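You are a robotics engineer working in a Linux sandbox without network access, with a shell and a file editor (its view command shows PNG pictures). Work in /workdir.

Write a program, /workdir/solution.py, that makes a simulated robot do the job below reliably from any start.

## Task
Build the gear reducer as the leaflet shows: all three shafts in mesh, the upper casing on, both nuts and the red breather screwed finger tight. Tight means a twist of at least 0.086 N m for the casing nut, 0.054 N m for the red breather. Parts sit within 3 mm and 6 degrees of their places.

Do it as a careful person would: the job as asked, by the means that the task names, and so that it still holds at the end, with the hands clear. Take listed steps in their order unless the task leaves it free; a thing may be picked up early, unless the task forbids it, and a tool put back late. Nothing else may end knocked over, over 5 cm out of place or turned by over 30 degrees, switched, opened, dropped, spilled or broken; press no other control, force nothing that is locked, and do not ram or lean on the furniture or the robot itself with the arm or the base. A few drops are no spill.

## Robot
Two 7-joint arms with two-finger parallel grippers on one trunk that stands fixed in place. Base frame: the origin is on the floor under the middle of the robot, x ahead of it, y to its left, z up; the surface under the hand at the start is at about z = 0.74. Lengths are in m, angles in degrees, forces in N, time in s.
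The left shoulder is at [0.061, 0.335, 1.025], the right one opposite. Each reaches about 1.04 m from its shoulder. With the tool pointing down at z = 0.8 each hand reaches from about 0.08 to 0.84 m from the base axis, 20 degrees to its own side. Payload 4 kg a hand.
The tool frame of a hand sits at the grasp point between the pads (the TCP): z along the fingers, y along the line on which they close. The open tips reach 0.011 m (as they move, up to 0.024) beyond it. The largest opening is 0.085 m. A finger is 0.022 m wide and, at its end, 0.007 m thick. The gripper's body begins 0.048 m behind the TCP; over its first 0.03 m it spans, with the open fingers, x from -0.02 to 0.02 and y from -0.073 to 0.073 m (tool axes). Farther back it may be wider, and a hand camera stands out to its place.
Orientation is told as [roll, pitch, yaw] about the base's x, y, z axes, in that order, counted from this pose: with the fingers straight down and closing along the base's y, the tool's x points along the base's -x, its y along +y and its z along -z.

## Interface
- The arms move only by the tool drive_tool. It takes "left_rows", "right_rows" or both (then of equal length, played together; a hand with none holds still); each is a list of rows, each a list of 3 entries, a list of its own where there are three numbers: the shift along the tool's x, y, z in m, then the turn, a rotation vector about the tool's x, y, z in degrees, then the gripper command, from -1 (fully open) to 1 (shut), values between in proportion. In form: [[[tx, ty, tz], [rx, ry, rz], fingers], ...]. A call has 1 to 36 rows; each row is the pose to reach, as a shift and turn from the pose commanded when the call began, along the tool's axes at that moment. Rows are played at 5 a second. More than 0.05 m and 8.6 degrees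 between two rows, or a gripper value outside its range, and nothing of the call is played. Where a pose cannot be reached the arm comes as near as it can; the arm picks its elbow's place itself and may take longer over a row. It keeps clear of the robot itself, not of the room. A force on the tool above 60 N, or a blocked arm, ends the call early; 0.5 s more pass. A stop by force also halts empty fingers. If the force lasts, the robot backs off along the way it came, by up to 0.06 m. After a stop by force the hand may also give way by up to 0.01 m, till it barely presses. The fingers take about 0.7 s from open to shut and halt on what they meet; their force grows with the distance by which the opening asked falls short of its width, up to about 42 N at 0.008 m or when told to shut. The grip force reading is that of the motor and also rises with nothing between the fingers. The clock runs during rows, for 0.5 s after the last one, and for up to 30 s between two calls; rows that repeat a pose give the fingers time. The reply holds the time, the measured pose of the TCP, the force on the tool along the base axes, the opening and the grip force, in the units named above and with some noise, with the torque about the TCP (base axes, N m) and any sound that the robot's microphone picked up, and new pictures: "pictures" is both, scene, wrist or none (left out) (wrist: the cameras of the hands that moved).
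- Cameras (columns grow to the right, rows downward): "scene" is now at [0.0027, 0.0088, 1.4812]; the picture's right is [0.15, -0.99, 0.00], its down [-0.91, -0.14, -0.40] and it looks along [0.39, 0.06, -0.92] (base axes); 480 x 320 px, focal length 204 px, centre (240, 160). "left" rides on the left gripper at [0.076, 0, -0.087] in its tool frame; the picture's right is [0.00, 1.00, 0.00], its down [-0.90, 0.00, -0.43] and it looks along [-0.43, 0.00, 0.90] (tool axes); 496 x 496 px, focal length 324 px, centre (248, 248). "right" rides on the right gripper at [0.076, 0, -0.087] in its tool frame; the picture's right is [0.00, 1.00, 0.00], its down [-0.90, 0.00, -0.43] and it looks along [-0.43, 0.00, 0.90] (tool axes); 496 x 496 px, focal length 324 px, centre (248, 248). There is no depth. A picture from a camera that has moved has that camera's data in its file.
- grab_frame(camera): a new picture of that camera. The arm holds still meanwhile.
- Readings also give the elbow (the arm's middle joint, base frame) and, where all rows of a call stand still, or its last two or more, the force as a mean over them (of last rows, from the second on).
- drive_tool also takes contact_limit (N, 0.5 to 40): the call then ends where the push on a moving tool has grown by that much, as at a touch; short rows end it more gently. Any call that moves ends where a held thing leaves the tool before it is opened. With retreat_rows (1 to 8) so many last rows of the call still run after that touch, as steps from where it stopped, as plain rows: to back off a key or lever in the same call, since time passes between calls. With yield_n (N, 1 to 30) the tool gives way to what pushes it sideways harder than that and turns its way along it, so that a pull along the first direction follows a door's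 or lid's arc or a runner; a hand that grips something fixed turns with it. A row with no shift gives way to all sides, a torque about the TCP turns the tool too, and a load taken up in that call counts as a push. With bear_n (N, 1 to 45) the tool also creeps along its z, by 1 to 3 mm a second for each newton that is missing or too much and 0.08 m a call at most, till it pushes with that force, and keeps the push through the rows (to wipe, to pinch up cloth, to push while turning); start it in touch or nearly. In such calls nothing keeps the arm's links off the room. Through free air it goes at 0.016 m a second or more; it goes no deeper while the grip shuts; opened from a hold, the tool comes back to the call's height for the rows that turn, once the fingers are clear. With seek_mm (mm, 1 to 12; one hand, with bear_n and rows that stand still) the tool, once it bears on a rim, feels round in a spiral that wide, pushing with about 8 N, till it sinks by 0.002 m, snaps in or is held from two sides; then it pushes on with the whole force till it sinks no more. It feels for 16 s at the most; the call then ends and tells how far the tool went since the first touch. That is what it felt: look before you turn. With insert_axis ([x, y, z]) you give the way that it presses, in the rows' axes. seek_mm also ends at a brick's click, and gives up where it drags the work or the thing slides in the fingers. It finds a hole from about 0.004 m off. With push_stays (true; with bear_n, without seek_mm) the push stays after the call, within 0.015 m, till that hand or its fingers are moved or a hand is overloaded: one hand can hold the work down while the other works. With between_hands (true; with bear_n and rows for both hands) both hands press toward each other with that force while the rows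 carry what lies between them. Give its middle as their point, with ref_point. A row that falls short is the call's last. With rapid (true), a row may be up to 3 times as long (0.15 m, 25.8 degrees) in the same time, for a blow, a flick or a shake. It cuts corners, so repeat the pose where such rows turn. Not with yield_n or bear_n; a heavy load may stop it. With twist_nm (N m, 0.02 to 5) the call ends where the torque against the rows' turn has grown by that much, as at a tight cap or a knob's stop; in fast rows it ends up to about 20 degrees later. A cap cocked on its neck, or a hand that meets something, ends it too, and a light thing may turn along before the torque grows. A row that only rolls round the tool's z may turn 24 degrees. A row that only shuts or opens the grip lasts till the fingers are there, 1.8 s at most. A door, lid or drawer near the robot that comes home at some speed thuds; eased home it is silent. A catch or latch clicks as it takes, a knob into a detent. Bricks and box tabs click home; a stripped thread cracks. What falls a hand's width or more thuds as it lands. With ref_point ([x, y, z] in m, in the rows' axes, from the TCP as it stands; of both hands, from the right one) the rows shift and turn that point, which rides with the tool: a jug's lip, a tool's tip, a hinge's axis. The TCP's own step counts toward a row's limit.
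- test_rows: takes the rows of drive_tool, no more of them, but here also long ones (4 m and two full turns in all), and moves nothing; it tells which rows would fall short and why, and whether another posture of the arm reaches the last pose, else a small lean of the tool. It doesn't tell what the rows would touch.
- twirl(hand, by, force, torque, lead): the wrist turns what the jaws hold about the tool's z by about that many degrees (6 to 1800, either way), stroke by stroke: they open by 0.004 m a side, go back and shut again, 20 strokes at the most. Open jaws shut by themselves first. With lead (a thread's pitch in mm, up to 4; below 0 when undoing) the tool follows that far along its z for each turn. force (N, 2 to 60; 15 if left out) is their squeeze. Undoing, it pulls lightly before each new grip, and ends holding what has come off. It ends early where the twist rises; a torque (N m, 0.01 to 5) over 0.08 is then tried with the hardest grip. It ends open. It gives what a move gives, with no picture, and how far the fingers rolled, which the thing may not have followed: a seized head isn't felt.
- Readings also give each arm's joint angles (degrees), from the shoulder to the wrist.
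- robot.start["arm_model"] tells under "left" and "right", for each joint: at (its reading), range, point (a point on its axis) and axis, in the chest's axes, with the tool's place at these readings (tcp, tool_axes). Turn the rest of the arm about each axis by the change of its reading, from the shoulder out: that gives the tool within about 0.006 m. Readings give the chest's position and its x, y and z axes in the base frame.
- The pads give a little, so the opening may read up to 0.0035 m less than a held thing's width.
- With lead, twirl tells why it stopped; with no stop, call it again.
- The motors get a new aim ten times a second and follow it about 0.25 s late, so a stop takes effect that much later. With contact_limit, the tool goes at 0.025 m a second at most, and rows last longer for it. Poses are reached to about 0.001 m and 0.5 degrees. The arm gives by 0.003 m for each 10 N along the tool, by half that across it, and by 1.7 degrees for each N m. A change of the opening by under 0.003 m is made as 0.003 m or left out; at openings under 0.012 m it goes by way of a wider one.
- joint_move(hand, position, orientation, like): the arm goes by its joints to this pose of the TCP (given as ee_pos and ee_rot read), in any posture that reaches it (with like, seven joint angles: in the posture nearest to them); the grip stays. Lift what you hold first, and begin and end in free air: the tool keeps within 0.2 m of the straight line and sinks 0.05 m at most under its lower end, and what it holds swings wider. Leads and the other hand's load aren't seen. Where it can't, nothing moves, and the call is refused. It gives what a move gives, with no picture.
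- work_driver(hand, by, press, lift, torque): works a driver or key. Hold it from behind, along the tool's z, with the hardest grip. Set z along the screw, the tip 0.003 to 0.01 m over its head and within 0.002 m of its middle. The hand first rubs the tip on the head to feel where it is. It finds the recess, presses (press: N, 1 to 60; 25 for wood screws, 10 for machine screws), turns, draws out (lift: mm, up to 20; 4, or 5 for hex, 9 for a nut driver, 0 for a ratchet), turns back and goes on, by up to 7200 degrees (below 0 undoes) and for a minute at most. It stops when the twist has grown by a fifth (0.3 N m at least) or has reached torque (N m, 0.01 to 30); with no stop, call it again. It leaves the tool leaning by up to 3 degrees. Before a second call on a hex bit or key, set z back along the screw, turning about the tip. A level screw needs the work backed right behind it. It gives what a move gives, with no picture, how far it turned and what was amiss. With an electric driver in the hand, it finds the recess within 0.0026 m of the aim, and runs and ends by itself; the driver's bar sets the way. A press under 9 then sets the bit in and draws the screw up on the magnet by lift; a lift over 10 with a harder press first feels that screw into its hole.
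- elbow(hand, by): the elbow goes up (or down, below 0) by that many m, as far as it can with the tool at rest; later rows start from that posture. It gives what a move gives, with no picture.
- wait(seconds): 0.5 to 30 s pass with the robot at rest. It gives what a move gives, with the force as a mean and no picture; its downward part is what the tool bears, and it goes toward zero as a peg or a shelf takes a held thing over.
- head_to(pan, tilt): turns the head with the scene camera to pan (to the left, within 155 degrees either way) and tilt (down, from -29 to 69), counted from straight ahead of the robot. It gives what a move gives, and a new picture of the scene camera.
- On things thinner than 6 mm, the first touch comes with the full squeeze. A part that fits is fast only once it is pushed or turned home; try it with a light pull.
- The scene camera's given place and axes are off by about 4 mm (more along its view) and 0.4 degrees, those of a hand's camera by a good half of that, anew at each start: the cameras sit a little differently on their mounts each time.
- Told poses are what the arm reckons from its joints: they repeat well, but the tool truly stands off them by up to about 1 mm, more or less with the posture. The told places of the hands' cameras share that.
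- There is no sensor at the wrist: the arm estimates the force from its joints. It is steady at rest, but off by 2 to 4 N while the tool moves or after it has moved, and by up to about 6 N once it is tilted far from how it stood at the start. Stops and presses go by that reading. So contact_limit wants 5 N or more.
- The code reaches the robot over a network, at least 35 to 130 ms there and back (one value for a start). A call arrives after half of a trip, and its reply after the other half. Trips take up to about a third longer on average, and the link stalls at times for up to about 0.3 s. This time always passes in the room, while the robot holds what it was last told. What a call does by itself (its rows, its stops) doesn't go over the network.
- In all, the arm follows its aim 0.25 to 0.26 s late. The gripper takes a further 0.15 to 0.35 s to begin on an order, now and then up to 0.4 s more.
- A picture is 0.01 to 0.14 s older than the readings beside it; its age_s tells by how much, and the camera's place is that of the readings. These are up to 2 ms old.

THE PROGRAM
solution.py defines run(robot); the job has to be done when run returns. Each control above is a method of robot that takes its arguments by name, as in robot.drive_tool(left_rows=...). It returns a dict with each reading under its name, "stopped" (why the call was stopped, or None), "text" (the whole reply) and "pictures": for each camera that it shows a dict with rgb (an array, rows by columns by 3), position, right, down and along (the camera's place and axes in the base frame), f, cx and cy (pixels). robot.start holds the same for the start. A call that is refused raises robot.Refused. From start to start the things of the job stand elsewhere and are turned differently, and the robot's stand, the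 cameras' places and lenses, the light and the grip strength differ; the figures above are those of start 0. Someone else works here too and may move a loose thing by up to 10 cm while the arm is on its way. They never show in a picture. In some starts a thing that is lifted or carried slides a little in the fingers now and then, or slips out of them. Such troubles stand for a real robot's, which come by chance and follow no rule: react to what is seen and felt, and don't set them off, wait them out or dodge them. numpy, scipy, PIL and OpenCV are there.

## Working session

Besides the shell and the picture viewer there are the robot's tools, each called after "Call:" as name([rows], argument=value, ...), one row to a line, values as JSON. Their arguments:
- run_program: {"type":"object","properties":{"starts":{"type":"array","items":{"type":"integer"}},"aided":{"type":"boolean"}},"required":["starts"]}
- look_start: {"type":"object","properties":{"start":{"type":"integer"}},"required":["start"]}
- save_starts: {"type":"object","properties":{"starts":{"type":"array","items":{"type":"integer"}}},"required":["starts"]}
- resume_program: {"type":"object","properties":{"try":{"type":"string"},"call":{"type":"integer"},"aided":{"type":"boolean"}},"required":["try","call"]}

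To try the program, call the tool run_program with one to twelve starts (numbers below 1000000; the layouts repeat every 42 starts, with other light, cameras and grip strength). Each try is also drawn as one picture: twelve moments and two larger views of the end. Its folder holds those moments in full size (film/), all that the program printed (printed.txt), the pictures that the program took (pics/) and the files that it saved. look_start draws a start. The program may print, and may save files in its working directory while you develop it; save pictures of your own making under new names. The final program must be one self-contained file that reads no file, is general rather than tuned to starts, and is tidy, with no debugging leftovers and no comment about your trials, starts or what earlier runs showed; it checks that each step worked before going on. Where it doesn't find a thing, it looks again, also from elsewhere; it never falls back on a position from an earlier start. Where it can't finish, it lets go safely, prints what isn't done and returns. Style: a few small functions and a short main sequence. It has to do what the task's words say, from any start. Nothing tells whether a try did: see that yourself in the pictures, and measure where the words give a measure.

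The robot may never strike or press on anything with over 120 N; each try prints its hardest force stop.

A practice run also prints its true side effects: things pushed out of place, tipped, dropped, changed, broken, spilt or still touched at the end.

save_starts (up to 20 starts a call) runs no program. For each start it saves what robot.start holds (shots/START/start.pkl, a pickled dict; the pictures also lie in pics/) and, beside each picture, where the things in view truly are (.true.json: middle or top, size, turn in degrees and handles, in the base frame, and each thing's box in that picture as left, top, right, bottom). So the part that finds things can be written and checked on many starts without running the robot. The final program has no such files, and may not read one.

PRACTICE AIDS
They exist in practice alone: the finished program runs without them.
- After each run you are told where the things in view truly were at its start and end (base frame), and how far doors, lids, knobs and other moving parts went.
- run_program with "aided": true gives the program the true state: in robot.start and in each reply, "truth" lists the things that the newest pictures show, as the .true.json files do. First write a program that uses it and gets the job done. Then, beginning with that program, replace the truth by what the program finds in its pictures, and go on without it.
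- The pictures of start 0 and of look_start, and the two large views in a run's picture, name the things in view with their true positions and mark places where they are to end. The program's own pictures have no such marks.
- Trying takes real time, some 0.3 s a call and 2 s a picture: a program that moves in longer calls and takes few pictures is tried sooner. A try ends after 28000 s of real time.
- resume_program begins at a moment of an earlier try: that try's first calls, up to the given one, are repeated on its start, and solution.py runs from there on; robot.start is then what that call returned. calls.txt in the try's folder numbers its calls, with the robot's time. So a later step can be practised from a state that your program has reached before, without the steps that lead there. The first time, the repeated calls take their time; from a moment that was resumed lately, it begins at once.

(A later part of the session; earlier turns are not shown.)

```bash
cd /workdir && cat src/f_arm.py src/g_plan.py
```

```text
# ---------------------------------------------------------------- the arms

OPEN = 0.085
POSTURE = np.radians([0, 45, 0, 85, 0, 80, 0])


class Failed(Exception):
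    """A step did not work."""


def lean_and_yaw(R):
    lean = swing(-Z, R[:, 2])
    upright = rot(-lean) @ R @ DOWN
    return lean, np.arctan2(upright[1, 0], upright[0, 0])


def downward(yaw):
    return rot(Z * yaw) @ DOWN


def backed(T, by):
    """A tool pose drawn back along the fingers."""
    return shifted(T, -T[:3, 2] * by)


class Arm:
    """One arm: its last readings, its kinematics and its moves."""

    def __init__(self, robot, side):
        self.robot, self.side, self.sign = robot, side, 1 if side == "left" else -1
        self.read(robot.start)
        model, chest = robot.start["arm_model"][side], np.array(robot.start["chest position"])
        self.zero, self.limits = np.radians(model["at"]), np.radians(model["range"])
        self.axes, self.pivots = np.array([unit(a) for a in model["axis"]]), model["point"] + chest
        self.rest = pose(model["tcp"] + chest, self.T[:3, :3])
        self.lens = inv(self.T) @ camera_pose(robot.start["pictures"][side])
        self.mount, self.opening, self.load = np.eye(4), OPEN, None

    def read(self, reply):
        angles = Rotation.from_euler("xyz", reply[self.side + "_ee_rot"], degrees=True)
        self.T = self.aim = pose(reply[self.side + "_ee_pos"], angles.as_matrix() @ DOWN)
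        self.joints, self.width = np.radians(reply[self.side + "_joint angles"]), reply[self.side + "_width"]
        self.force, self.reply = np.array(reply[self.side + "_wrist_force"]), reply

    def forward(self, joints):
        """The tool's places, axes and Jacobians for rows of joint angles."""
        R, t = np.tile(np.eye(3), (len(joints), 1, 1)), np.zeros((len(joints), 3))
        axes, pivots = [], []
        for axis, pivot, angles in zip(self.axes, self.pivots, (joints - self.zero).T):
            axes.append(R @ axis)
            pivots.append(R @ pivot + t)
            R = R @ rot(np.outer(angles, axis))
            t = pivots[-1] - R @ pivot
        p, axes = R @ self.rest[:3, 3] + t, np.array(axes)
        J = np.concatenate([np.cross(axes, p - np.array(pivots)), 0.3 * axes], axis=2)
        return p, R @ self.rest[:3, :3], J.transpose(1, 2, 0)

    def solve(self, poses):
        """Joint angles for tool poses, and the angle left to the nearest limit (below 0: out of reach)."""
        poses = np.array(poses)
        joints = np.tile(POSTURE, (len(poses), 1))
        for k in range(40):
            p, R, J = self.forward(joints)
            error = np.hstack([poses[:, :3, 3] - p, 0.3 * rotvec(poses[:, :3, :3] @ R.transpose(0, 2, 1))])
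            ease = np.array([1, 1, 1, 1, 1, 1, 0.01]) * 0.02 * 0.8 ** k + 1e-5
            b = np.einsum("nij,ni->nj", J, error) + ease * (POSTURE - joints)
            step = np.linalg.solve(J.transpose(0, 2, 1) @ J + np.diag(ease + 3e-4), b[..., None])[..., 0]
            joints += step / np.maximum(1, abs(step).max(1, keepdims=True) / 0.4)
            joints[:, 3], joints[:, 6] = np.maximum(joints[:, 3], 0.1), wrap(joints[:, 6])
        spare = np.minimum(joints - self.limits[:, 0], self.limits[:, 1] - joints)
        spare[:, 3] = np.minimum(spare[:, 3], joints[:, 3] - 15 * DEG)
        return joints, np.minimum(spare.min(1), abs(joints[:, 5]) - 12 * DEG) - (norm(error, axis=1) > 2 * MM)

    def path(self, A, B, step=0.035, turn=8 * DEG):
        """Poses from A to B that keep off the shoulder and turn the way round that the last joint allows."""
        (lean, yaw), (lean_b, yaw_b) = lean_and_yaw(A[:3, :3]), lean_and_yaw(B[:3, :3])
        spin, line = wrap(yaw_b - yaw), np.linspace(A[:3, 3], B[:3, 3], 50)
        if abs(spin) > 10 * DEG or gap(A, B)[0] > 0.1:
            first, last = self.solve([A, B])[0][:, 6]
            wanted = self.sign * ((self.joints[6] if norm((A - self.T)[:2]) < 0.05 else first) - last)
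            spin, out = wanted + wrap(spin - wanted), line[:, :2] - self.pivots[0, :2]
            away = norm(out, axis=1)
            line[:, :2] += out * np.maximum(min(0.36, away[0], away[-1]) / away - 1, 0)[:, None]
        run = np.r_[0, np.cumsum(norm(np.diff(line, axis=0), axis=1))]
        count = int(max(run[-1] / step, (abs(spin) + norm(lean_b - lean)) / turn)) + 1
        return [pose([np.interp(k * run[-1], run, values) for values in line.T],
                     rot(lean + (lean_b - lean) * k) @ downward(yaw + spin * k))
                for k in np.arange(1, count + 1) / count]

    def drive(self, poses, **options):
        """Plays the poses; says whether the last was reached."""
        fingers = float(np.clip(1 - 2 * self.opening / OPEN, -1, 1))
        while poses:
            steps = [inv(self.aim) @ T for T in poses[:36]]
            count = next((k for k, T in enumerate(steps) if gap(np.eye(4), T)[1] > 160 * DEG), len(steps))
            rows = [[T[:3, 3].tolist(), (rotvec(T[:3, :3]) / DEG).tolist(), fingers] for T in steps[:count]]
            self.read(self.robot.drive_tool(**{self.side + "_rows": rows}, **options))
            last, poses = poses[count - 1], poses[count:]
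            if self.reply["stopped"] or np.any(np.array(gap(self.T, last)) > (5 * MM, 3 * DEG)):
                return False
            if "bear_n" not in options:
                self.aim = nudged(last, 0.25 * difference(self.T, last))
        return True

    def go(self, *targets, **speed):
        """Moves through the targets; where the arm falls short it raises its elbow and goes on."""
        poses = [self.aim]
        for target in targets:
            poses += self.path(poses[-1], target, **speed)
        for _ in range(3):
            if self.drive(poses[1:] + poses[-1:]):
                return
            if self.reply["stopped"]:
                break
            nearest = np.argmin([np.dot(gap(self.T, T), (1, 0.2)) for T in poses])
            self.raise_elbow()
            poses = [self.aim, *self.path(self.aim, poses[nearest], **speed), *poses[nearest + 1:]]
        raise Failed(f"the {self.side} arm: " + (self.reply["stopped"] or "it fell short").split(";")[0])

    def raise_elbow(self):
        """Brings the arm back to the posture that solve() reckons with, if it has strayed from it."""
        if abs(self.joints[2]) > 30 * DEG:
            self.read(self.robot.elbow(hand=self.side, by=0.2))

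    def feel(self, target, limit=10, step=3 * MM):
        """Moves gently to the target, or to a touch that is felt twice; gives the distance that is left."""
        left = gap(self.T, target)[0]
        for _ in range(4):
            arrived = self.drive(self.path(self.aim, target, step, 3 * DEG), contact_limit=limit)
            before, left = left, gap(self.T, target)[0]
            if arrived or left < 2.5 * MM or before - left < MM:
                break
        return left

    def fingers(self, opening):
        self.opening = opening
        self.drive([self.aim] * 3)

    def picture(self):
        self.drive([self.aim], pictures="wrist")
        hand = hand_shape(round(self.width / MM)), self.T
        return View(self.reply["pictures"][self.side], self.T @ self.lens, self.mount, [hand])

    def facing(self, point, R, distance):
        """The tool pose with these axes from which the camera has the point in the middle of its picture."""
        return pose(point - R @ (self.lens[:3, 3] + self.lens[:3, 2] * distance), R)

# ---------------------------------------------------------------- grips and ways

HOVER = 0.045
PLAY = 0.011
MARGIN = 0.012
LEANS = (0, 15, -15, 30, -30, 45, -45)


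@dataclass
class Grip:
    T: np.ndarray
    width: float


@dataclass
class Load:
    """A part in a hand: its pose in the tool's axes, and the grip by which it was taken up."""
    part: Part
    held: np.ndarray
    grip: Grip


def pinches(point, across, width, depth, leans):
    """Grips that close along `across` with the tips `depth` beyond the point, leaning about that line."""
    axes = [rot(across * lean * DEG) @ frame(s * across, -Z) for lean in leans for s in BOTH]
    return [Grip(pose(point + R[:, 2] * (depth - tip_reach(width)), R), width) for R in axes]


def side_grips(T, z, width, depth, leans):
    """Grips across a round or six-sided thing at that height along its axis; by its flats where it stands upright."""
    flats = [T[:3, :3] @ rot(Z * turn * DEG) @ X for turn in (30, 90, 150)]
    lines = flats if abs(T[2, 2]) > 0.95 else [np.cross(Z, T[:3, 2])]
    return [grip for line in lines for grip in pinches(place(T, Z * z), unit(line * (1, 1, 0)), width, depth, leans)]


def spun(goal, held, spins):
    """Tool poses that bring a held part to the goal, turned about its own axis by these angles (degrees)."""
    return [goal @ pose(R=rot(Z * spin * DEG)) @ inv(held) for spin in spins]


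def most_upright(goal, held):
    """As spun, for the one turn that leaves the tool the most upright."""
    down, fingers = goal[:3, :3].T @ -Z, held[:3, :3].T @ Z
    return spun(goal, held, [(np.arctan2(down[1], down[0]) - np.arctan2(fingers[1], fingers[0])) / DEG])


def lean_of(T):
    return np.arccos(np.clip(-T[2, 2], -1, 1))


def hand_at(T, width):
    return hand_shape(round(width / MM), True), T


def raised(T, height):
    return shifted(T, Z * max(height - T[2, 3], 0))


def best_plan(job, part, T, grips, goals):
    """The easiest (arm, grip, tool pose at the goal) that takes a part from T to one of goals(pose in the hand)."""
    obstacles, takes = job.obstacles(part), {}
    pairs = [(grip, target) for grip in grips if lean_of(grip.T) < 62 * DEG
             for target in goals(inv(grip.T) @ T) if lean_of(target) < 62 * DEG]

    def effort(arm, grip, target, room):
        repeats = sum(np.dot(gap(grip.T, U), (1, 0.05)) < 0.02 for U in job.tried)
        return (lean_of(grip.T) + lean_of(target) + 2 * max(20 * DEG - room, 0) - 0.05 * room
                + 0.2 * gap(grip.T, target)[0] - 0.3 * arm.sign * T[1, 3] + 0.4 * repeats)

    def free(U, width, things):
        return all(clearance(hand_at(backed(U, by), width + PLAY), things, BENCH - MM) > 1.5 * MM
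                   for by in (0, HOVER / 2, HOVER))

    poses = [V for grip, target in pairs for U in (grip.T, target) for V in (U, raised(backed(U, HOVER), 0.9))]
    options = [(arm, *pair, room) for arm in job.arms if pairs
               for pair, room in zip(pairs, arm.solve(poses)[1].reshape(-1, 4).min(1)) if room > 2 * DEG]
    for arm, grip, target, _ in sorted(options, key=lambda option: effort(*option)):
        if id(grip) not in takes:
            takes[id(grip)] = free(grip.T, grip.width, obstacles + [(part.shape, T)])
        if takes[id(grip)] and free(target, grip.width, obstacles):
            return arm, grip, target
    return None


def free_heights(job, arm, poses, floor):
    """For each tool pose the least height at which the hand and its load keep clear of things and of the floor."""
    obstacles = job.obstacles(arm.load and arm.load.part)
    bodies = [hand_at(np.eye(4), max(arm.opening, arm.width))]
    bodies += [(arm.load.part.shape, arm.load.held)] if arm.load else []

    def least(T):
        lowest = min(place(T @ U, shape.points)[:, 2].min() for shape, U in bodies)
        for rise in np.arange(floor + MARGIN + MM - lowest, 1.1 - T[2, 3], 0.01):
            if all(clearance((shape, shifted(T, Z * rise) @ U), obstacles) > MARGIN for shape, U in bodies):
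                return T[2, 3] + rise
        return np.inf

    return np.array([least(T) for T in poses])


def travel(job, arm, target):
    """Takes the empty hand up, over and down to the target."""
    floor = BENCH + 0.065 * (norm((target - arm.T)[:2, 3]) > 0.04)
    height = free_heights(job, arm, [arm.T, *arm.path(arm.T, target, 0.02, 12 * DEG)], floor).max()
    if height == np.inf:
        raise Failed(f"the {arm.side} hand has no free way")
    arm.go(raised(arm.T, height), raised(target, height), target)


def carry(job, arm, target):
    """Takes the load to the target low over the bench, round tall things rather than over them."""
    beside = [shifted(target, rot(Z * turn * DEG) @ X * 0.12) for turn in range(0, 360, 45)]
    ways = [arm.path(arm.T, target, 0.02)]
    if norm((target - arm.T)[:2, 3]) > 0.04:
        ways += [arm.path(arm.T, via, 0.02) + arm.path(via, target, 0.02) for via in beside]
    best = np.inf, None
    for way in [[arm.T, *way] for way in ways]:
        heights = maximum_filter1d(free_heights(job, arm, way, BENCH), 3)
        if heights.max() < np.inf:
            way = [pose((*T[:2, 3], z), T[:3, :3]) for T, z in zip(way, heights)]
            cost = sum(0.02 + over_bench(arm.load.part.shape, T @ arm.load.held) for T in way)
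            best = min(best, (cost + 100 * np.sum(arm.solve(way)[1] < 0), way), key=lambda one: one[0])
    if best[1] is None:
        raise Failed(f"there is no free way for the {arm.load.part.name}")
    arm.go(*best[1][:-1], raised(target, best[1][-1][2, 3]), target, step=0.021, turn=8.1 * DEG)


def park(job, arm):
    """Takes the hand out of the way, to its own side."""
    home = pose((0.35, 0.62 * arm.sign, 0.98), downward(arm.sign * 90 * DEG))
    if gap(arm.T, home)[0] > 0.02:
        try:
            travel(job, arm, home)
        except Failed:
            if arm.T[2, 3] < 0.93:
                raise
    usual = arm.solve([home])[0][0]
    if gap(arm.T, home)[0] > 0.02 or abs(arm.joints - usual).max() > 60 * DEG:
        arm.read(job.robot.joint_move(hand=arm.side, position=home[:3, 3].tolist(),
                                      orientation=[0, 0, 90 * arm.sign], like=(usual / DEG).tolist()))


def take_turn(job, arm):
    for other in job.arms:
        if other is not arm:
            park(job, other)


def look(job, arm, point, distance, yaw, pitch):
    """A view of a point with the hand at this yaw and pitch (degrees) or as near as it gets, in a list; or none."""
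    across = np.cross(unit((point - arm.pivots[0]) * (1, 1, 0)), Z)
    changes = sorted(itertools.product((0, 8, -8, 16, -16, 24, 32, 40), (0, 45, -45, 90, -90, 135, -135)),
                     key=lambda change: abs(change[0]) + abs(change[1]) / 3)
    stands = [arm.facing(point, rot(across * lean * DEG) @ downward((yaw + turn) * DEG) @ rot(Y * pitch * DEG), distance)
              for lean, turn in changes]
    for stand, room in zip(stands, arm.solve(stands)[1]):
        if room > 10 * DEG and clearance(hand_at(stand, OPEN), job.obstacles(), BENCH + 0.06) > 0.02:
            take_turn(job, arm)
            arm.opening = OPEN
            travel(job, arm, stand)
            return [arm.picture()]
    return []
```

```bash
cd /workdir && head -c 29000 src/h_steps.py
```

```text
# ---------------------------------------------------------------- knowing the bench

TRIES = 7


class Job:
    """The robot and what is known of the bench."""

    def __init__(self, robot):
        self.robot, self.arms = robot, [Arm(robot, side) for side in ("left", "right")]
        self.leaflet, self.lower = Part("leaflet", LEAFLET), Part("lower casing", LOWER)
        self.rest, self.block = Part("shaft rest", REST), Part("plug block", BLOCK)
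        self.upper = Part("upper casing", UPPER)
        self.output = Part("output shaft", OUTPUT, 15 * DEG, ((65, 0), (90, 0), (100, 3), (149, 0), (180, 0)))
        self.counter = Part("countershaft", COUNTER, 30 * DEG, ((90, 0), (57, 0), (149, 0), (180, 0), (0, 0)))
        self.pinion = Part("pinion shaft", PINION, 30 * DEG, ((78, 0), (90, 0), (90, 25)))
        self.breather = Part("red breather", BREATHER, 60 * DEG, ((86, 0), (47, 0), (180, 0), (0, 4.5)))
        self.nuts = [Part("casing nut", NUT, 60 * DEG, ((0, 0), (90, 0))) for _ in STUDS]
        self.loose = [self.upper, self.rest, self.block, self.output, self.pinion, self.counter, self.breather, *self.nuts]
        self.spots, self.tried, self.surveys = [], [], 0

    def obstacles(self, but=None):
        parts = [self.leaflet, self.lower, *self.loose]
        return [(part.shape, part.T) for part in parts if part is not but and part.T is not None]


def survey(job):
    """Each hand's views of its half of the bench, from other places each time."""
    shift, yaw, distance = ((0, 90, 0.34), (0.04, 45, 0.3), (-0.04, 135, 0.32))[job.surveys % 3]
    job.surveys += 1
    spots = [(x, y) for k, y in enumerate((0.08, 0.29, 0.5)) for x in (0.32, 0.5, 0.68)[::(-1) ** k]]
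    return {arm: [view for x, y in spots for view in
                  look(job, arm, np.array([x + shift, (y - shift) * arm.sign, BENCH]), distance, yaw * arm.sign, 25)]
            for arm in job.arms}


def calibrate(job, views):
    """Finds how the cameras truly sit on the hands, by looking at the lower casing from several sides."""
    middle = job.lower.T[:3, 3] - Z * 0.012
    groups = {arm: views[arm] + [view for yaw in (0, 90, 180) for pitch in (15, -15)
                                 for view in look(job, arm, middle, 0.22, yaw * arm.sign, pitch)]
              for arm in job.arms[::-1]}
    fits = [fit_mounts(list(groups.values()), turned(job.lower.T, Z * turn)) for turn in (0, np.pi)]
    score, T, mounts = max(fits, key=lambda fit: fit[0])
    if score < SEEN:
        raise Failed("the lower casing was not made out")
    job.lower.T = T
    for arm, mount in zip(groups, mounts):
        for holder in (arm, *views[arm]):
            holder.mount = mount


def take_stock(job, views):
    """Keeps the loose things that are still seen where they were, and searches for the others."""
    for part in job.loose:
        if part.T is not None and not part.fitted:
            score, T = best_of(part, [(1, part.T)], views, job.obstacles(part))
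            note('still', part.name, round(float(score), 2))
            part.T = T if score > 1.2 * LIKE else None
    for part in job.loose:
        if part.T is None:
            part.T = find(part, views, job.obstacles(), job.lower.T if part.handled else None)
    job.spots = bare_spots(views)


def look_around(job):
    """Surveys the bench, a second time if something is missing."""
    views = []
    for _ in range(2):
        views += sum(survey(job).values(), [])
        take_stock(job, views)
        if all(part.T is not None for part in job.loose):
            break


def get_bearings(job, lower):
    """Finds the leaflet's stand and the lower casing, calibrates the hands' cameras and finds the loose things."""
    for arm in job.arms:
        park(job, arm)
    for pan, tilt in ((0, 50), (10, 40), (-10, 60)):
        picture = job.robot.head_to(pan=pan, tilt=tilt)["pictures"]["scene"]
        scene = View(picture, camera_pose(picture))
        job.leaflet.T = find_leaflet(scene)
        if job.leaflet.T is not None:
            break
    views = survey(job)
    both = sum(views.values(), [])
    lower.T = find(lower, both, job.obstacles(lower))
    if lower.T is None:
        raise Failed("the lower casing was not found")
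    calibrate(job, views)
    if job.leaflet.T is not None:
        job.leaflet.T = refine(LEAFLET, job.leaflet.T, both, (20, 20, 0.1, 0.05, 0.05, 5), (12, 10, 8, 6, 4, 3, 2))[0]
    take_stock(job, both)
    if any(part.T is None for part in job.loose):
        look_around(job)
    lower.fitted = True


def settle(job, part, views):
    """Takes the part's pose from close views, each of which has to show it. Small parts keep the way they rest."""
    T, slack = part.T, list(FREE)
    if part.shape.radius < 0.04:
        if abs(T[2, 2]) > 0.97:
            T, slack = levelled(T), list(LEVEL)
        if over_bench(part.shape, T) < 3 * MM:
            T, slack[2] = shifted(T, -Z * over_bench(part.shape, T)), 0.05
    T, scores = lock_on(part, T, views, slack, sigmas=(7, 5, 4, 3, 2, 1.5, 1, 1), others=job.obstacles(part))
    if not views or scores.min() < 0.8 * SEEN or scores.mean() < SEEN:
        raise Failed(f"the {part.name} is not where it was")
    if part.shape is NUT and T[2, 2] < 0:
        T = T @ pose(R=rot(X * np.pi))
    part.T = shifted(T, -Z * min(over_bench(part.shape, T), 0))


def inspect(job, part, arm=None):
    """Two close looks at a part; gives the views."""
    if part.T is None:
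        raise Failed(f"the {part.name} was not found")
    arm = arm or max(job.arms, key=lambda arm: arm.sign * part.T[1, 3])
    views = [view for pitch in (35, 5) for view in look(job, arm, part.T[:3, 3], 0.2, 90 * arm.sign, pitch)]
    settle(job, part, views)
    return views


def true_up(job, base, views):
    """Corrects the pose of a thing that stands level by a little, to where these views show it."""
    T, scores = refine(base.shape, base.T, views, (2, 2, 0.01, 0.01, 0.01, 1), (3, 2, 1.5, 1, 1), job.obstacles(base))
    if scores.max() < SEEN:
        raise Failed(f"the {base.name} is not where it was")
    base.T = T


# ---------------------------------------------------------------- taking and placing

def reach_for(job, arm, part, grip):
    """Brings the open fingers round the part, with a last look on the way; gives the grip as it then is."""
    take_turn(job, arm)
    job.tried.append(grip.T)
    part.handled = True
    travel(job, arm, backed(grip.T, HOVER))
    arm.raise_elbow()
    T, scores = refine(part.shape, part.T, [arm.picture()], (2, 2, 0.3, 0.3, 0.3, 2), (5, 3, 2, 1.5, 1),
                       job.obstacles(part))
    if scores[0] < 0.8 * SEEN:
        raise Failed(f"the {part.name} is not where it was")
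    grip, part.T = Grip(T @ inv(part.T) @ grip.T, grip.width), T
    arm.fingers(grip.width + PLAY)
    arm.go(backed(grip.T, 0.02))
    if arm.feel(grip.T) > 2.5 * MM:
        raise Failed(f"the fingers met something on the way to the {part.name}")
    return grip


def pick(job, arm, part, grip):
    """Takes the part and lifts it a little."""
    grip = reach_for(job, arm, part, grip)
    arm.fingers(0)
    if abs(arm.width - grip.width + MM) > 4 * MM:
        raise Failed(f"the fingers missed the {part.name}")
    arm.load = Load(part, inv(arm.T) @ part.T, grip)
    arm.go(shifted(arm.T, Z * 0.014), step=0.007)
    check_load(arm, arm.picture())


def check_load(arm, view):
    """Sees where the part now sits in the hand; its depth and tilt are taken anew only if it has moved."""
    shape, expected = arm.load.part.shape, arm.T @ arm.load.held
    for slack in ((1, 0.3, 0.1, 0.5, 0.5, 1), (5, 0.5, 5, 1, 15, 2)):
        T, scores = refine(shape, expected, [view], slack, (7, 5, 4, 3, 2, 1.5, 1, 1), axes=arm.T[:3, :3])
        if scores[0] > SEEN and gap(T, expected)[0] < 1.5 * MM and gap(T, expected)[1] < 2 * DEG:
            break
    if scores[0] < SEEN:
        raise Failed(f"the {arm.load.part.name} has shifted in the fingers")
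    arm.load.held = inv(arm.T) @ T


def release(arm):
    """Opens the fingers a little and draws them back."""
    if arm.load:
        arm.load.part.T, arm.load = arm.T @ arm.load.held, None
    arm.fingers(min(arm.width + PLAY, OPEN))
    arm.go(backed(arm.T, HOVER), step=0.015)


def set_down(job, arm, target):
    carry(job, arm, shifted(target, Z * 0.015))
    arm.feel(shifted(target, -Z * 4 * MM), 7, 2 * MM)
    release(arm)


def relay(job, part, any_grips, grips, goals):
    """Lays the part down where, and turned so that, one of the grips can take it to its goal."""
    rest, obstacles = lying(part.shape, *part.rests[0]), job.obstacles(part)
    edges = np.vstack([place(T, shape.points[::5])[:, :2] for shape, T in obstacles])
    room = np.array([norm(edges - spot[:2], axis=1).min() - part.shape.radius for spot in job.spots])
    cost = [abs(spot[0] - 0.47) + 0.3 * norm(spot - part.T[:3, 3]) - 2 * min(wide, 0.08)
            for spot, wide in zip(job.spots, room)]
    for spot in [job.spots[k] for k in np.argsort(cost) if room[k] > 0.015][:24:3]:
        ends = [shifted(turned(rest, Z * yaw * DEG), spot * (1, 1, 0)) for yaw in range(0, 360, 30)]
        plans = [(best_plan(job, part, T, grips(T), goals), T) for T in ends]
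        ends = [T for plan, T in plans if plan and all(best_plan(job, part, U, grips(U), goals) for U in (turned(T, Z * 0.15), turned(T, -Z * 0.15)))]
        plan = best_plan(job, part, part.T, any_grips(part.T), lambda held: [
            target for T in ends for target in (most_upright(T, held) if part.rests[0][0] else spun(T, held, [0]))])
        if plan:
            arm, grip, target = plan
            end = target @ inv(grip.T) @ part.T
            pick(job, arm, part, grip)
            return set_down(job, arm, end @ inv(arm.load.held))
    raise Failed(f"no way was found to take the {part.name}")


def fetch(job, part, grips, goals, any_grips):
    """Picks the part up for one of its goals, after laying it better if need be; gives the arm and its target."""
    for _ in range(3):
        inspect(job, part)
        plan = best_plan(job, part, part.T, grips(part.T), goals)
        if plan:
            pick(job, plan[0], part, plan[1])
            return plan[0], plan[2]
        relay(job, part, any_grips, grips, goals)
    raise Failed(f"the {part.name} could not be laid so that it can be taken")


def aim(job, arm, base):
    """From above the goal: sees where the part sits in the hand, and where its base stands."""
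    view = arm.picture()
    check_load(arm, view)
    arm.load.part.T = arm.T @ arm.load.held
    true_up(job, base, [view])


def lower_onto(job, arm, base, target, target_of, clear, slack):
    """Lowers the load to target_of(pose in the hand, attempt), aiming anew whenever it stops short."""
    carry(job, arm, shifted(target, Z * (clear + 0.012)))
    for attempt in range(4):
        aim(job, arm, base)
        target = target_of(arm.load.held, attempt)
        arm.go(shifted(target, Z * clear), step=0.004)
        arm.feel(shifted(target, -Z * 2 * MM), 10, 2.5 * MM)
        note('short', (arm.T[2, 3] - target[2, 3]) / MM)
        if arm.T[2, 3] - target[2, 3] < slack:
            return
        arm.go(shifted(target, Z * (clear + 0.012)), step=0.006)
    raise Failed(f"the {arm.load.part.name} would not go down into its place")


def sits_at(part, goal, distance=2 * MM, angle=3 * DEG):
    """Whether the part was last seen at the goal; a round one may be turned about its axis."""
    if part.T is None:
        return False
    apart, turn = gap(part.T, goal)
    return apart < distance and (norm(swing(part.T[:3, 2], goal[:3, 2])) if part.period else turn) < angle


# ---------------------------------------------------------------- shafts and upper casing

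def bearing_grips(T):
    return pinches(T[:3, 3], T[:3, 2], 0.056, -5.5 * MM, LEANS) if abs(T[2, 2]) < 0.9 else []


def seat_of(job, shaft):
    x, facing = {job.output: (SEATS[0], 90), job.counter: (SEATS[1], -90), job.pinion: (SEATS[2], -90)}[shaft]
    return job.lower.T @ pose((x * MM, 0, 0), rot(X * facing * DEG))


def seat_shaft(job, part):
    def any_grips(T):
        return bearing_grips(T) + side_grips(T, 9 * MM, 0.034 if part is job.pinion else 0.064, 5 * MM, LEANS)

    def goals(held):
        return most_upright(seat_of(job, part), held)

    def target_of(held, attempt):
        return goals(held)[0] @ held @ pose(R=rot(Z * (0, 7, -7, 3)[attempt] * DEG)) @ inv(held)

    arm = None
    if not sits_at(part, seat_of(job, part)):
        arm, target = fetch(job, part, bearing_grips, goals, any_grips)
        lower_onto(job, arm, job.lower, target, target_of, 0.034, 2 * MM)
        release(arm)
    views = inspect(job, part, arm)
    true_up(job, job.lower, views)
    for shaft in [shaft for shaft in (job.output, job.counter, job.pinion) if shaft.fitted or shaft is part]:
        shaft.fitted = False
        settle(job, shaft, views)
        note('seated', _p(inv(seat_of(job, shaft)) @ shaft.T))
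        if not sits_at(shaft, seat_of(job, shaft)):
            raise Failed(f"the {shaft.name} is not in its seat")
        shaft.fitted = True


def hood_grips(T):
    return [grip for lean in (0, 10, -10, 20, -20)
            for grip in pinches(place(T, Z * 0.02), T[:3, 1], 0.048, -0.011 * np.sin(abs(lean) * DEG), [lean])]


def close_casing(job, part):
    def target_of(held, attempt):
        return job.lower.T @ pose((0, (0, 0, 0.7, -0.7)[attempt] * MM, 0)) @ inv(held)

    arm = None
    if not sits_at(part, job.lower.T):
        arm, target = fetch(job, part, hood_grips, lambda held: spun(job.lower.T, held, [0]), hood_grips)
        lower_onto(job, arm, job.lower, target, target_of, 0.036, 2 * MM)
        release(arm)
    true_up(job, job.lower, inspect(job, part, arm))
    note('seated', _p(inv(job.lower.T) @ part.T))
    if not sits_at(part, job.lower.T):
        raise Failed("the upper casing is not down on the lower one")
    part.T, part.fitted = levelled(pose((*part.T[:2, 3], job.lower.T[2, 3]), part.T[:3, :3])), True


# ---------------------------------------------------------------- nuts and breather

LEAD = 1.5 * MM


def nut_grips(T, leans=(0,)):
    return side_grips(T, 0, 0.017, 2.5 * MM, leans)


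def head_grips(T):
    return side_grips(T, 0, 0.02, -2.5 * MM, [0]) if T[2, 2] > 0.95 else []


def cap_grips(T, leans=(45, -45, 37, -37, 53, -53)):
    return side_grips(shifted(T, -Z * 0.5 * MM), 10.5 * MM, 0.02, 0, leans)


def start_thread(job, arm, target, spot):
    """Sets the load on its thread, and turns it under a light push until it holds against a light pull."""
    part, target = arm.load.part, shifted(target, Z * 0.02)
    wind = arm.sign * arm.solve([target])[0][0, 6] + 75 * DEG
    carry(job, arm, turned(target, Z * wind, place(job.upper.T, spot)))
    for _ in range(4):
        aim(job, arm, job.upper)
        centre = place(job.upper.T, spot)
        upright = pose(arm.T[:3, 3], downward(lean_and_yaw(arm.T[:3, :3])[1]))
        target = shifted(upright, centre - (upright @ arm.load.held)[:3, 3])
        arm.go(shifted(target, Z * 4 * MM), step=0.004)
        arm.feel(shifted(target, -Z * 4 * MM), 7, 1.5 * MM)
        note('touch', (arm.T[2, 3] - target[2, 3]) / MM)
        arm.drive([turned(arm.aim, -Z * turn * DEG, centre) for turn in range(0, 151, 10)], bear_n=5)
        down = arm.T
        note('turned', (arm.T[2, 3] - target[2, 3]) / MM)
        left = arm.feel(shifted(down, Z * 6 * MM), 6, MM)
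        note('pull', left / MM)
        if left > 2.5 * MM:
            arm.drive([down] * 2)
            part.T, arm.load = levelled(pose(centre - Z * LEAD, (arm.T @ arm.load.held)[:3, :3])), None
            return
        arm.go(shifted(arm.T, Z * 0.014), shifted(target, Z * 0.02))
    raise Failed(f"the thread of the {part.name} would not catch")


def tighten(job, arm, part, grip, seat, torque):
    """Turns the part until it has twice taken the torque, and keeps the fingers level with it as it sinks."""
    axis, above, stops = arm.T[:2, 3], grip.T[2, 3] - part.T[2, 3], 0
    for _ in range(9):
        arm.fingers(grip.width + PLAY)
        arm.go(pose((*axis, part.T[2, 3] + above), downward(lean_and_yaw(arm.T[:3, :3])[1])), step=2 * MM)
        arm.read(job.robot.twirl(hand=arm.side, by=180 if stops else 540, lead=LEAD / MM, torque=torque, force=20))
        part.T = raised(shifted(part.T, -Z * LEAD * arm.reply["fingers rolled"] / 360), seat[2, 3])
        stops += "torque" in (arm.reply["stopped"] or "")
        if stops == 2:
            return
    raise Failed(f"the {part.name} does not get tight")


def screw_on(job, part, grips, any_grips, place_mm, travel_mm, torque):
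    """Screws the part down to its place on the upper casing, from travel_mm above that."""
    seat = job.upper.T @ pose(np.array(place_mm) * MM)
    start = shifted(seat, Z * travel_mm * MM)
    if part.T is not None and norm((part.T - seat)[:2, 3]) < 3 * MM and sits_at(part, seat, 0.012, 10 * DEG):
        inspect(job, part)
        plan = best_plan(job, part, part.T, grips(part.T), lambda held: spun(part.T, held, [0]))
        if not plan:
            raise Failed(f"the {part.name} is out of reach")
        arm = plan[0]
        reach_for(job, arm, part, plan[1])
    else:
        arm, target = fetch(job, part, grips, lambda held: spun(start, held, range(0, 360, 30)), any_grips)
        start_thread(job, arm, target, (np.array(place_mm) + Z * travel_mm) * MM)
    tighten(job, arm, part, grips(part.T)[0], seat, torque)
    release(arm)
    true_up(job, job.upper, inspect(job, part, arm))
    seat = job.upper.T @ pose(np.array(place_mm) * MM)
    note('seated', _p(inv(seat) @ part.T))
    if not sits_at(part, seat, 2.5 * MM, 6 * DEG):
        raise Failed(f"the {part.name} is not down on its seat")
    part.fitted = True


def screw_nut(job, part):
    x = STUDS[job.nuts.index(part)]
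    screw_on(job, part, lambda T: nut_grips(T) if abs(T[2, 2]) > 0.95 else [], lambda T: nut_grips(T, LEANS),
             (x, 0, BOSS + 5), 9, 0.22)


def stand_breather(job):
    """Stands the breather in the plug block, so that it can be taken from above."""
    part = job.breather
    inspect(job, job.block)

    def target_of(held, attempt):
        return levelled(pose(job.block.T[:3, 3], (arm.T @ held)[:3, :3])) @ inv(held)

    arm, target = fetch(job, part, cap_grips, lambda held: spun(job.block.T, held, range(0, 360, 15)),
                        lambda T: cap_grips(T, LEANS))
    lower_onto(job, arm, job.block, target, target_of, 0.011, 2.5 * MM)
    release(arm)


def screw_breather(job, part):
    if part.T is None or part.T[2, 2] < 0.95:
        stand_breather(job)
    screw_on(job, part, head_grips, head_grips, (VENT_X, 0, VENT_Z), 7, 0.18)


# ---------------------------------------------------------------- the sequence

def put_down(job, arm):
    """Lays down a load that may have slid: under the hand if the bench is bare there, else where it was taken."""
    load = arm.load
    end = shifted(arm.T, -Z * over_bench(load.part.shape, arm.T @ load.held))
    bodies = hand_at(end, OPEN), (load.part.shape, end @ load.held)
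    if min(clearance(body, job.obstacles(load.part), 0) for body in bodies) < MARGIN:
        end, load.held = load.grip.T, inv(arm.T) @ shifted(arm.T @ load.held, -Z * 0.015)
        carry(job, arm, shifted(end, Z * 0.03))
    arm.feel(shifted(end, -Z * 4 * MM), 7, 2 * MM)


def let_go(job):
    """Puts down what a hand still holds, and takes both hands out of the way."""
    for arm in sorted(job.arms, key=lambda arm: arm.T[2, 3]):
        arm.read(job.robot.wait(seconds=0.5))
        try:
            if arm.load and arm.width > 3 * MM:
                put_down(job, arm)
        finally:
            if arm.load or (arm.opening < OPEN and free_heights(job, arm, [arm.T], BENCH)[0] > arm.T[2, 3]):
                release(arm)
        park(job, arm)


def attempt(job, step, part, again):
    """Does a step; after a mishap it first lets go and looks at the bench anew. Says whether it worked."""
    try:
        if again:
            let_go(job)
            if job.lower.fitted:
                look_around(job)
        step(job, part)
        return True
    except (Failed, job.robot.Refused) as why:
        print(why)
        note('MISHAP', why)
        return False


def run(robot):
    job = Job(robot)
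    steps = {job.lower: get_bearings, job.output: seat_shaft, job.counter: seat_shaft, job.pinion: seat_shaft,
             job.upper: close_casing, job.nuts[0]: screw_nut, job.nuts[1]: screw_nut, job.breather: screw_breather}
    worked, tries = True, dict.fromkeys(steps, 0)
    while (todo := [part for part in steps if not part.fitted]) and tries[todo[0]] < TRIES:
        tries[todo[0]] += 1
        worked = attempt(job, steps[todo[0]], todo[0], again=not worked)
    try:
        let_go(job)
    except (Failed, robot.Refused) as why:
        print(why)
    print("Not done: " + ", ".join(part.name for part in todo) if todo else "The gear reducer is built.")
```

```bash
cd /workdir && tail -c +29001 src/h_steps.py; cat dev/hooks.py dev/drop.py dev/build.py
```

```text
import pickle, time, os
LOG = {'n': 0, 'calls': 0, 'step': 0, 'skip': 0}
def _f(v, k=1e3, d=1): return np.round(np.asarray(v) * k, d).tolist()
def note(*a):
    with open('log.txt', 'a') as f: print('#', *a, file=f)
def _p(T): return 'None' if T is None else f"{_f(T[:3,3])} z{_f(T[:3,2],1,3)} x{_f(T[:3,0],1,3)}"
class _Proxy:
    def __init__(s, r): s.r = r; s.start = r.start; s.Refused = r.Refused
    def __getattr__(s, name):
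        fn = getattr(s.r, name)
        def w(**k):
            LOG['calls'] += 1; LOG['last'] = name + ' ' + ' '.join(f'{a}={len(b) if a.endswith("rows") else b}' for a, b in k.items() if a not in ('like', 'position', 'orientation')).replace('left_rows=', '').replace('right_rows=', '')
            r = fn(**k)
            if name == 'head_to':
                pickle.dump(dict(pic=r['pictures']['scene'], truth=r.get('truth')), open(f"s{LOG['calls']:03d}.pkl", 'wb'))
            return r
        return w
_pic = Arm.picture
def _picture(self):
    v = _pic(self); LOG['n'] += 1; v.n = LOG['n']
    pickle.dump(dict(pic={k: x for k, x in self.reply['pictures'][self.side].items()}, tool=self.T, lens=self.lens, mount=self.mount, w=self.width, side=self.side, truth=self.reply.get('truth'),
                     parts=[p.T for p in _parts(LOG['job'])], load=self.load and (self.load.part.name, self.load.held)), open(f"v{v.n:03d}.pkl", 'wb'))
    note('view', v.n)
    return v
Arm.picture = _picture
_read = Arm.read
def _rd(self, reply):
    _read(self, reply)
    with open('log.txt', 'a') as f:
        print(f"{LOG['calls']} {reply['clock']:.1f} {self.side[0]} {LOG.get('last','').replace('drive_tool','D')} p{_f(self.T[:3,3])} r{reply[self.side+'_ee_rot']} F{self.force.tolist()} M{reply[self.side+'_wrist_torque']} w{self.width*1e3:.1f} g{reply[self.side+'_grip_force']} q{_f(self.joints,1/DEG,0)} {('STOP ' + reply['stopped'][:200]) if reply.get('stopped') else ''} {reply.get('fingers rolled', '')} {' '.join(l for l in reply['text'].split(chr(10)) if 'sound' in l or 'heard' in l or 'short' in l)}".replace(', ', ' '), file=f)
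Arm.read = _rd
def _trace(name, show):
    fn = globals()[name]
    def w(*a, **k):
        t = time.process_time()
        try: r = fn(*a, **k)
        except Failed as e:
            note(name, 'FAILED', e); raise
        note(name, show(r, *a, **k), f'[{time.process_time()-t:.1f}s]'); return r
    globals()[name] = w
def _parts(job): return [job.leaflet, job.lower, *job.loose]
def _name(shape): return next((k for k, v in globals().items() if v is shape and k.isupper()), '?')
_refine = refine
def refine(shape, T, views, *a, **k):
    r = _refine(shape, T, views, *a, **k)
    import sys
    by = sys._getframe(1).f_code.co_name
    if by not in ('find', 'lock_on', 'best_of', '<listcomp>'):
        note(by, _name(shape), f"v{[getattr(v,'n',0) for v in views][:6]} {_p(r[0])} moved {_f(r[0][:3,3]-T[:3,3])} {_f(rotvec(r[0][:3,:3]@T[:3,:3].T),1/DEG)} s{_f(r[1][:6],1,2)}")
    return r
_lock = lock_on
def lock_on(part, T, views, *a, **k):
    r = _lock(part, T, views, *a, **k)
    import sys
    by = sys._getframe(1).f_code.co_name
    if by not in ('find', 'best_of', '<listcomp>'):
        note(by, part.name, f"v{[getattr(v,'n',0) for v in views]} {_p(r[0])} moved {_f(r[0][:3,3]-T[:3,3])} s{_f(r[1],1,2)}")
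    return r
_trace('find', lambda r, part, *a: f"{part.name} {_p(r)}")
_trace('find_leaflet', lambda r, *a: _p(r))
_trace('relay', lambda r, job, part, *a: part.name)
_trace('fit_mounts', lambda r, *a: f"{[_f(m[:3,3],d=2)+_f(rotvec(m[:3,:3]),1/DEG,2) for m in r[2]]} {_p(r[1])} s{r[0]:.2f}")
_trace('carry', lambda r, *a: '')
_best = best_plan
def best_plan(job, part, *a, **k):
    r = _best(job, part, *a, **k)
    import sys
    if sys._getframe(1).f_code.co_name in ('fetch', 'screw_on') or (r and a[0] is part.T):
        note('plan', f"{part.name} " + (f"{r[0].side} grip {_p(r[1].T)} to {_p(r[2])}" if r else 'none'))
    return r
_Job = Job
def Job(robot):
    if not globals().get('RESUME'):
        job = LOG['job'] = _Job(robot); LOG['start'] = robot.start
        return job
    st = pickle.load(open(RESUME, 'rb'))
    robot.start = LOG['start'] = st['start']
    job = LOG['job'] = _Job(robot); LOG['step'] = st['step']; LOG['again'] = st['again']; LOG['calls'] = st['calls']; LOG['n'] = st['n']
    for p, (T, f) in zip(_parts(job), st['parts']): p.T, p.fitted = T, f
    for p, h in zip(_parts(job), st.get('handled', [])): p.handled = h
    job.tried = st.get('tried', [])
    job.spots, job.surveys = st['spots'], st['surveys']
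    now = robot.wait(seconds=0.5)
    for a, (m, o, l) in zip(job.arms, st['arms']):
        a.mount, a.opening = m, o; a.read(now)
        if l: a.load = Load(_parts(job)[l[0]], l[1], Grip(l[2], l[3]))
    return job
_attempt = attempt
def attempt(job, step, part, again):
    LOG['step'] += 1
    if globals().get('STOP') and STOP(job): raise SystemExit
    note('STEP', LOG['step'], part.name)
    t = time.process_time(); r = _attempt(job, step, part, again or LOG.pop('again', False))
    note('DONE' if r else 'ENDED', LOG['step'], 'call', LOG['calls'], f'cpu {time.process_time()-t:.0f}')
    pickle.dump(dict(start=LOG['start'], step=LOG['step'], calls=LOG['calls'], n=LOG['n'], parts=[(p.T, p.fitted) for p in _parts(job)], spots=job.spots, handled=[p.handled for p in _parts(job)], tried=job.tried, surveys=job.surveys, again=not r,
                     arms=[(a.mount, a.opening, a.load and (_parts(job).index(a.load.part), a.load.held, a.load.grip.T, a.load.grip.width)) for a in job.arms]), open(f"state{LOG['step']}.pkl", 'wb'))
    return r
_run = run
def run(robot):
    try: _run(_Proxy(robot))
    except SystemExit: pass
    import resource; note('RSS', resource.getrusage(resource.RUSAGE_SELF).ru_maxrss // 1000)
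_carry2, _dropped, _tries = carry, set(), {}
def _seed(): return int(abs(LOG['start']['left_ee_pos'][0] * 1e4 + LOG['start']['right_ee_pos'][1] * 1e7))
def carry(job, arm, target):
    part = arm.load.part
    order = [job.output, job.counter, job.pinion, job.upper, *job.nuts, job.breather]
    rng = np.random.default_rng(_seed() + order.index(part))
    if part not in _dropped and WANT(_seed(), order.index(part)) and np.all(abs(place(inv(job.lower.T), target[:3, 3]))[:2] < (0.13, 0.05)):
        _dropped.add(part); orig = arm.go
        def go(*targets, **speed):
            del arm.go
            k = rng.choice([k for k, T in enumerate(targets) if over_bench(part.shape, T @ arm.load.held) > 0.035])
            orig(*targets[:k + 1], **speed)
            note('DROP', part.name, _p(inv(job.lower.T) @ arm.T @ arm.load.held))
            arm.fingers(arm.width + 0.008); arm.fingers(0)
            raise Failed('dropped on purpose')
        arm.go = go
    return _carry2(job, arm, target)
_attempt2 = attempt
def attempt(job, step, part, again):
    _tries[part] = _tries.get(part, 0) + 1
    if _tries[part] > 3:
        part.fitted = True; note('GIVEN UP', part.name); return not again
    return _attempt2(job, step, part, again)
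WANT = lambda seed, k: k >= (0, 1, 3, 4)[seed % 4]
import sys,glob
parts=sorted(glob.glob('/workdir/src/*.py'))+sys.argv[1:]
open('/workdir/solution.py','w').write('\n'.join(open(f).read().rstrip('\n')+'\n' for f in parts))
```

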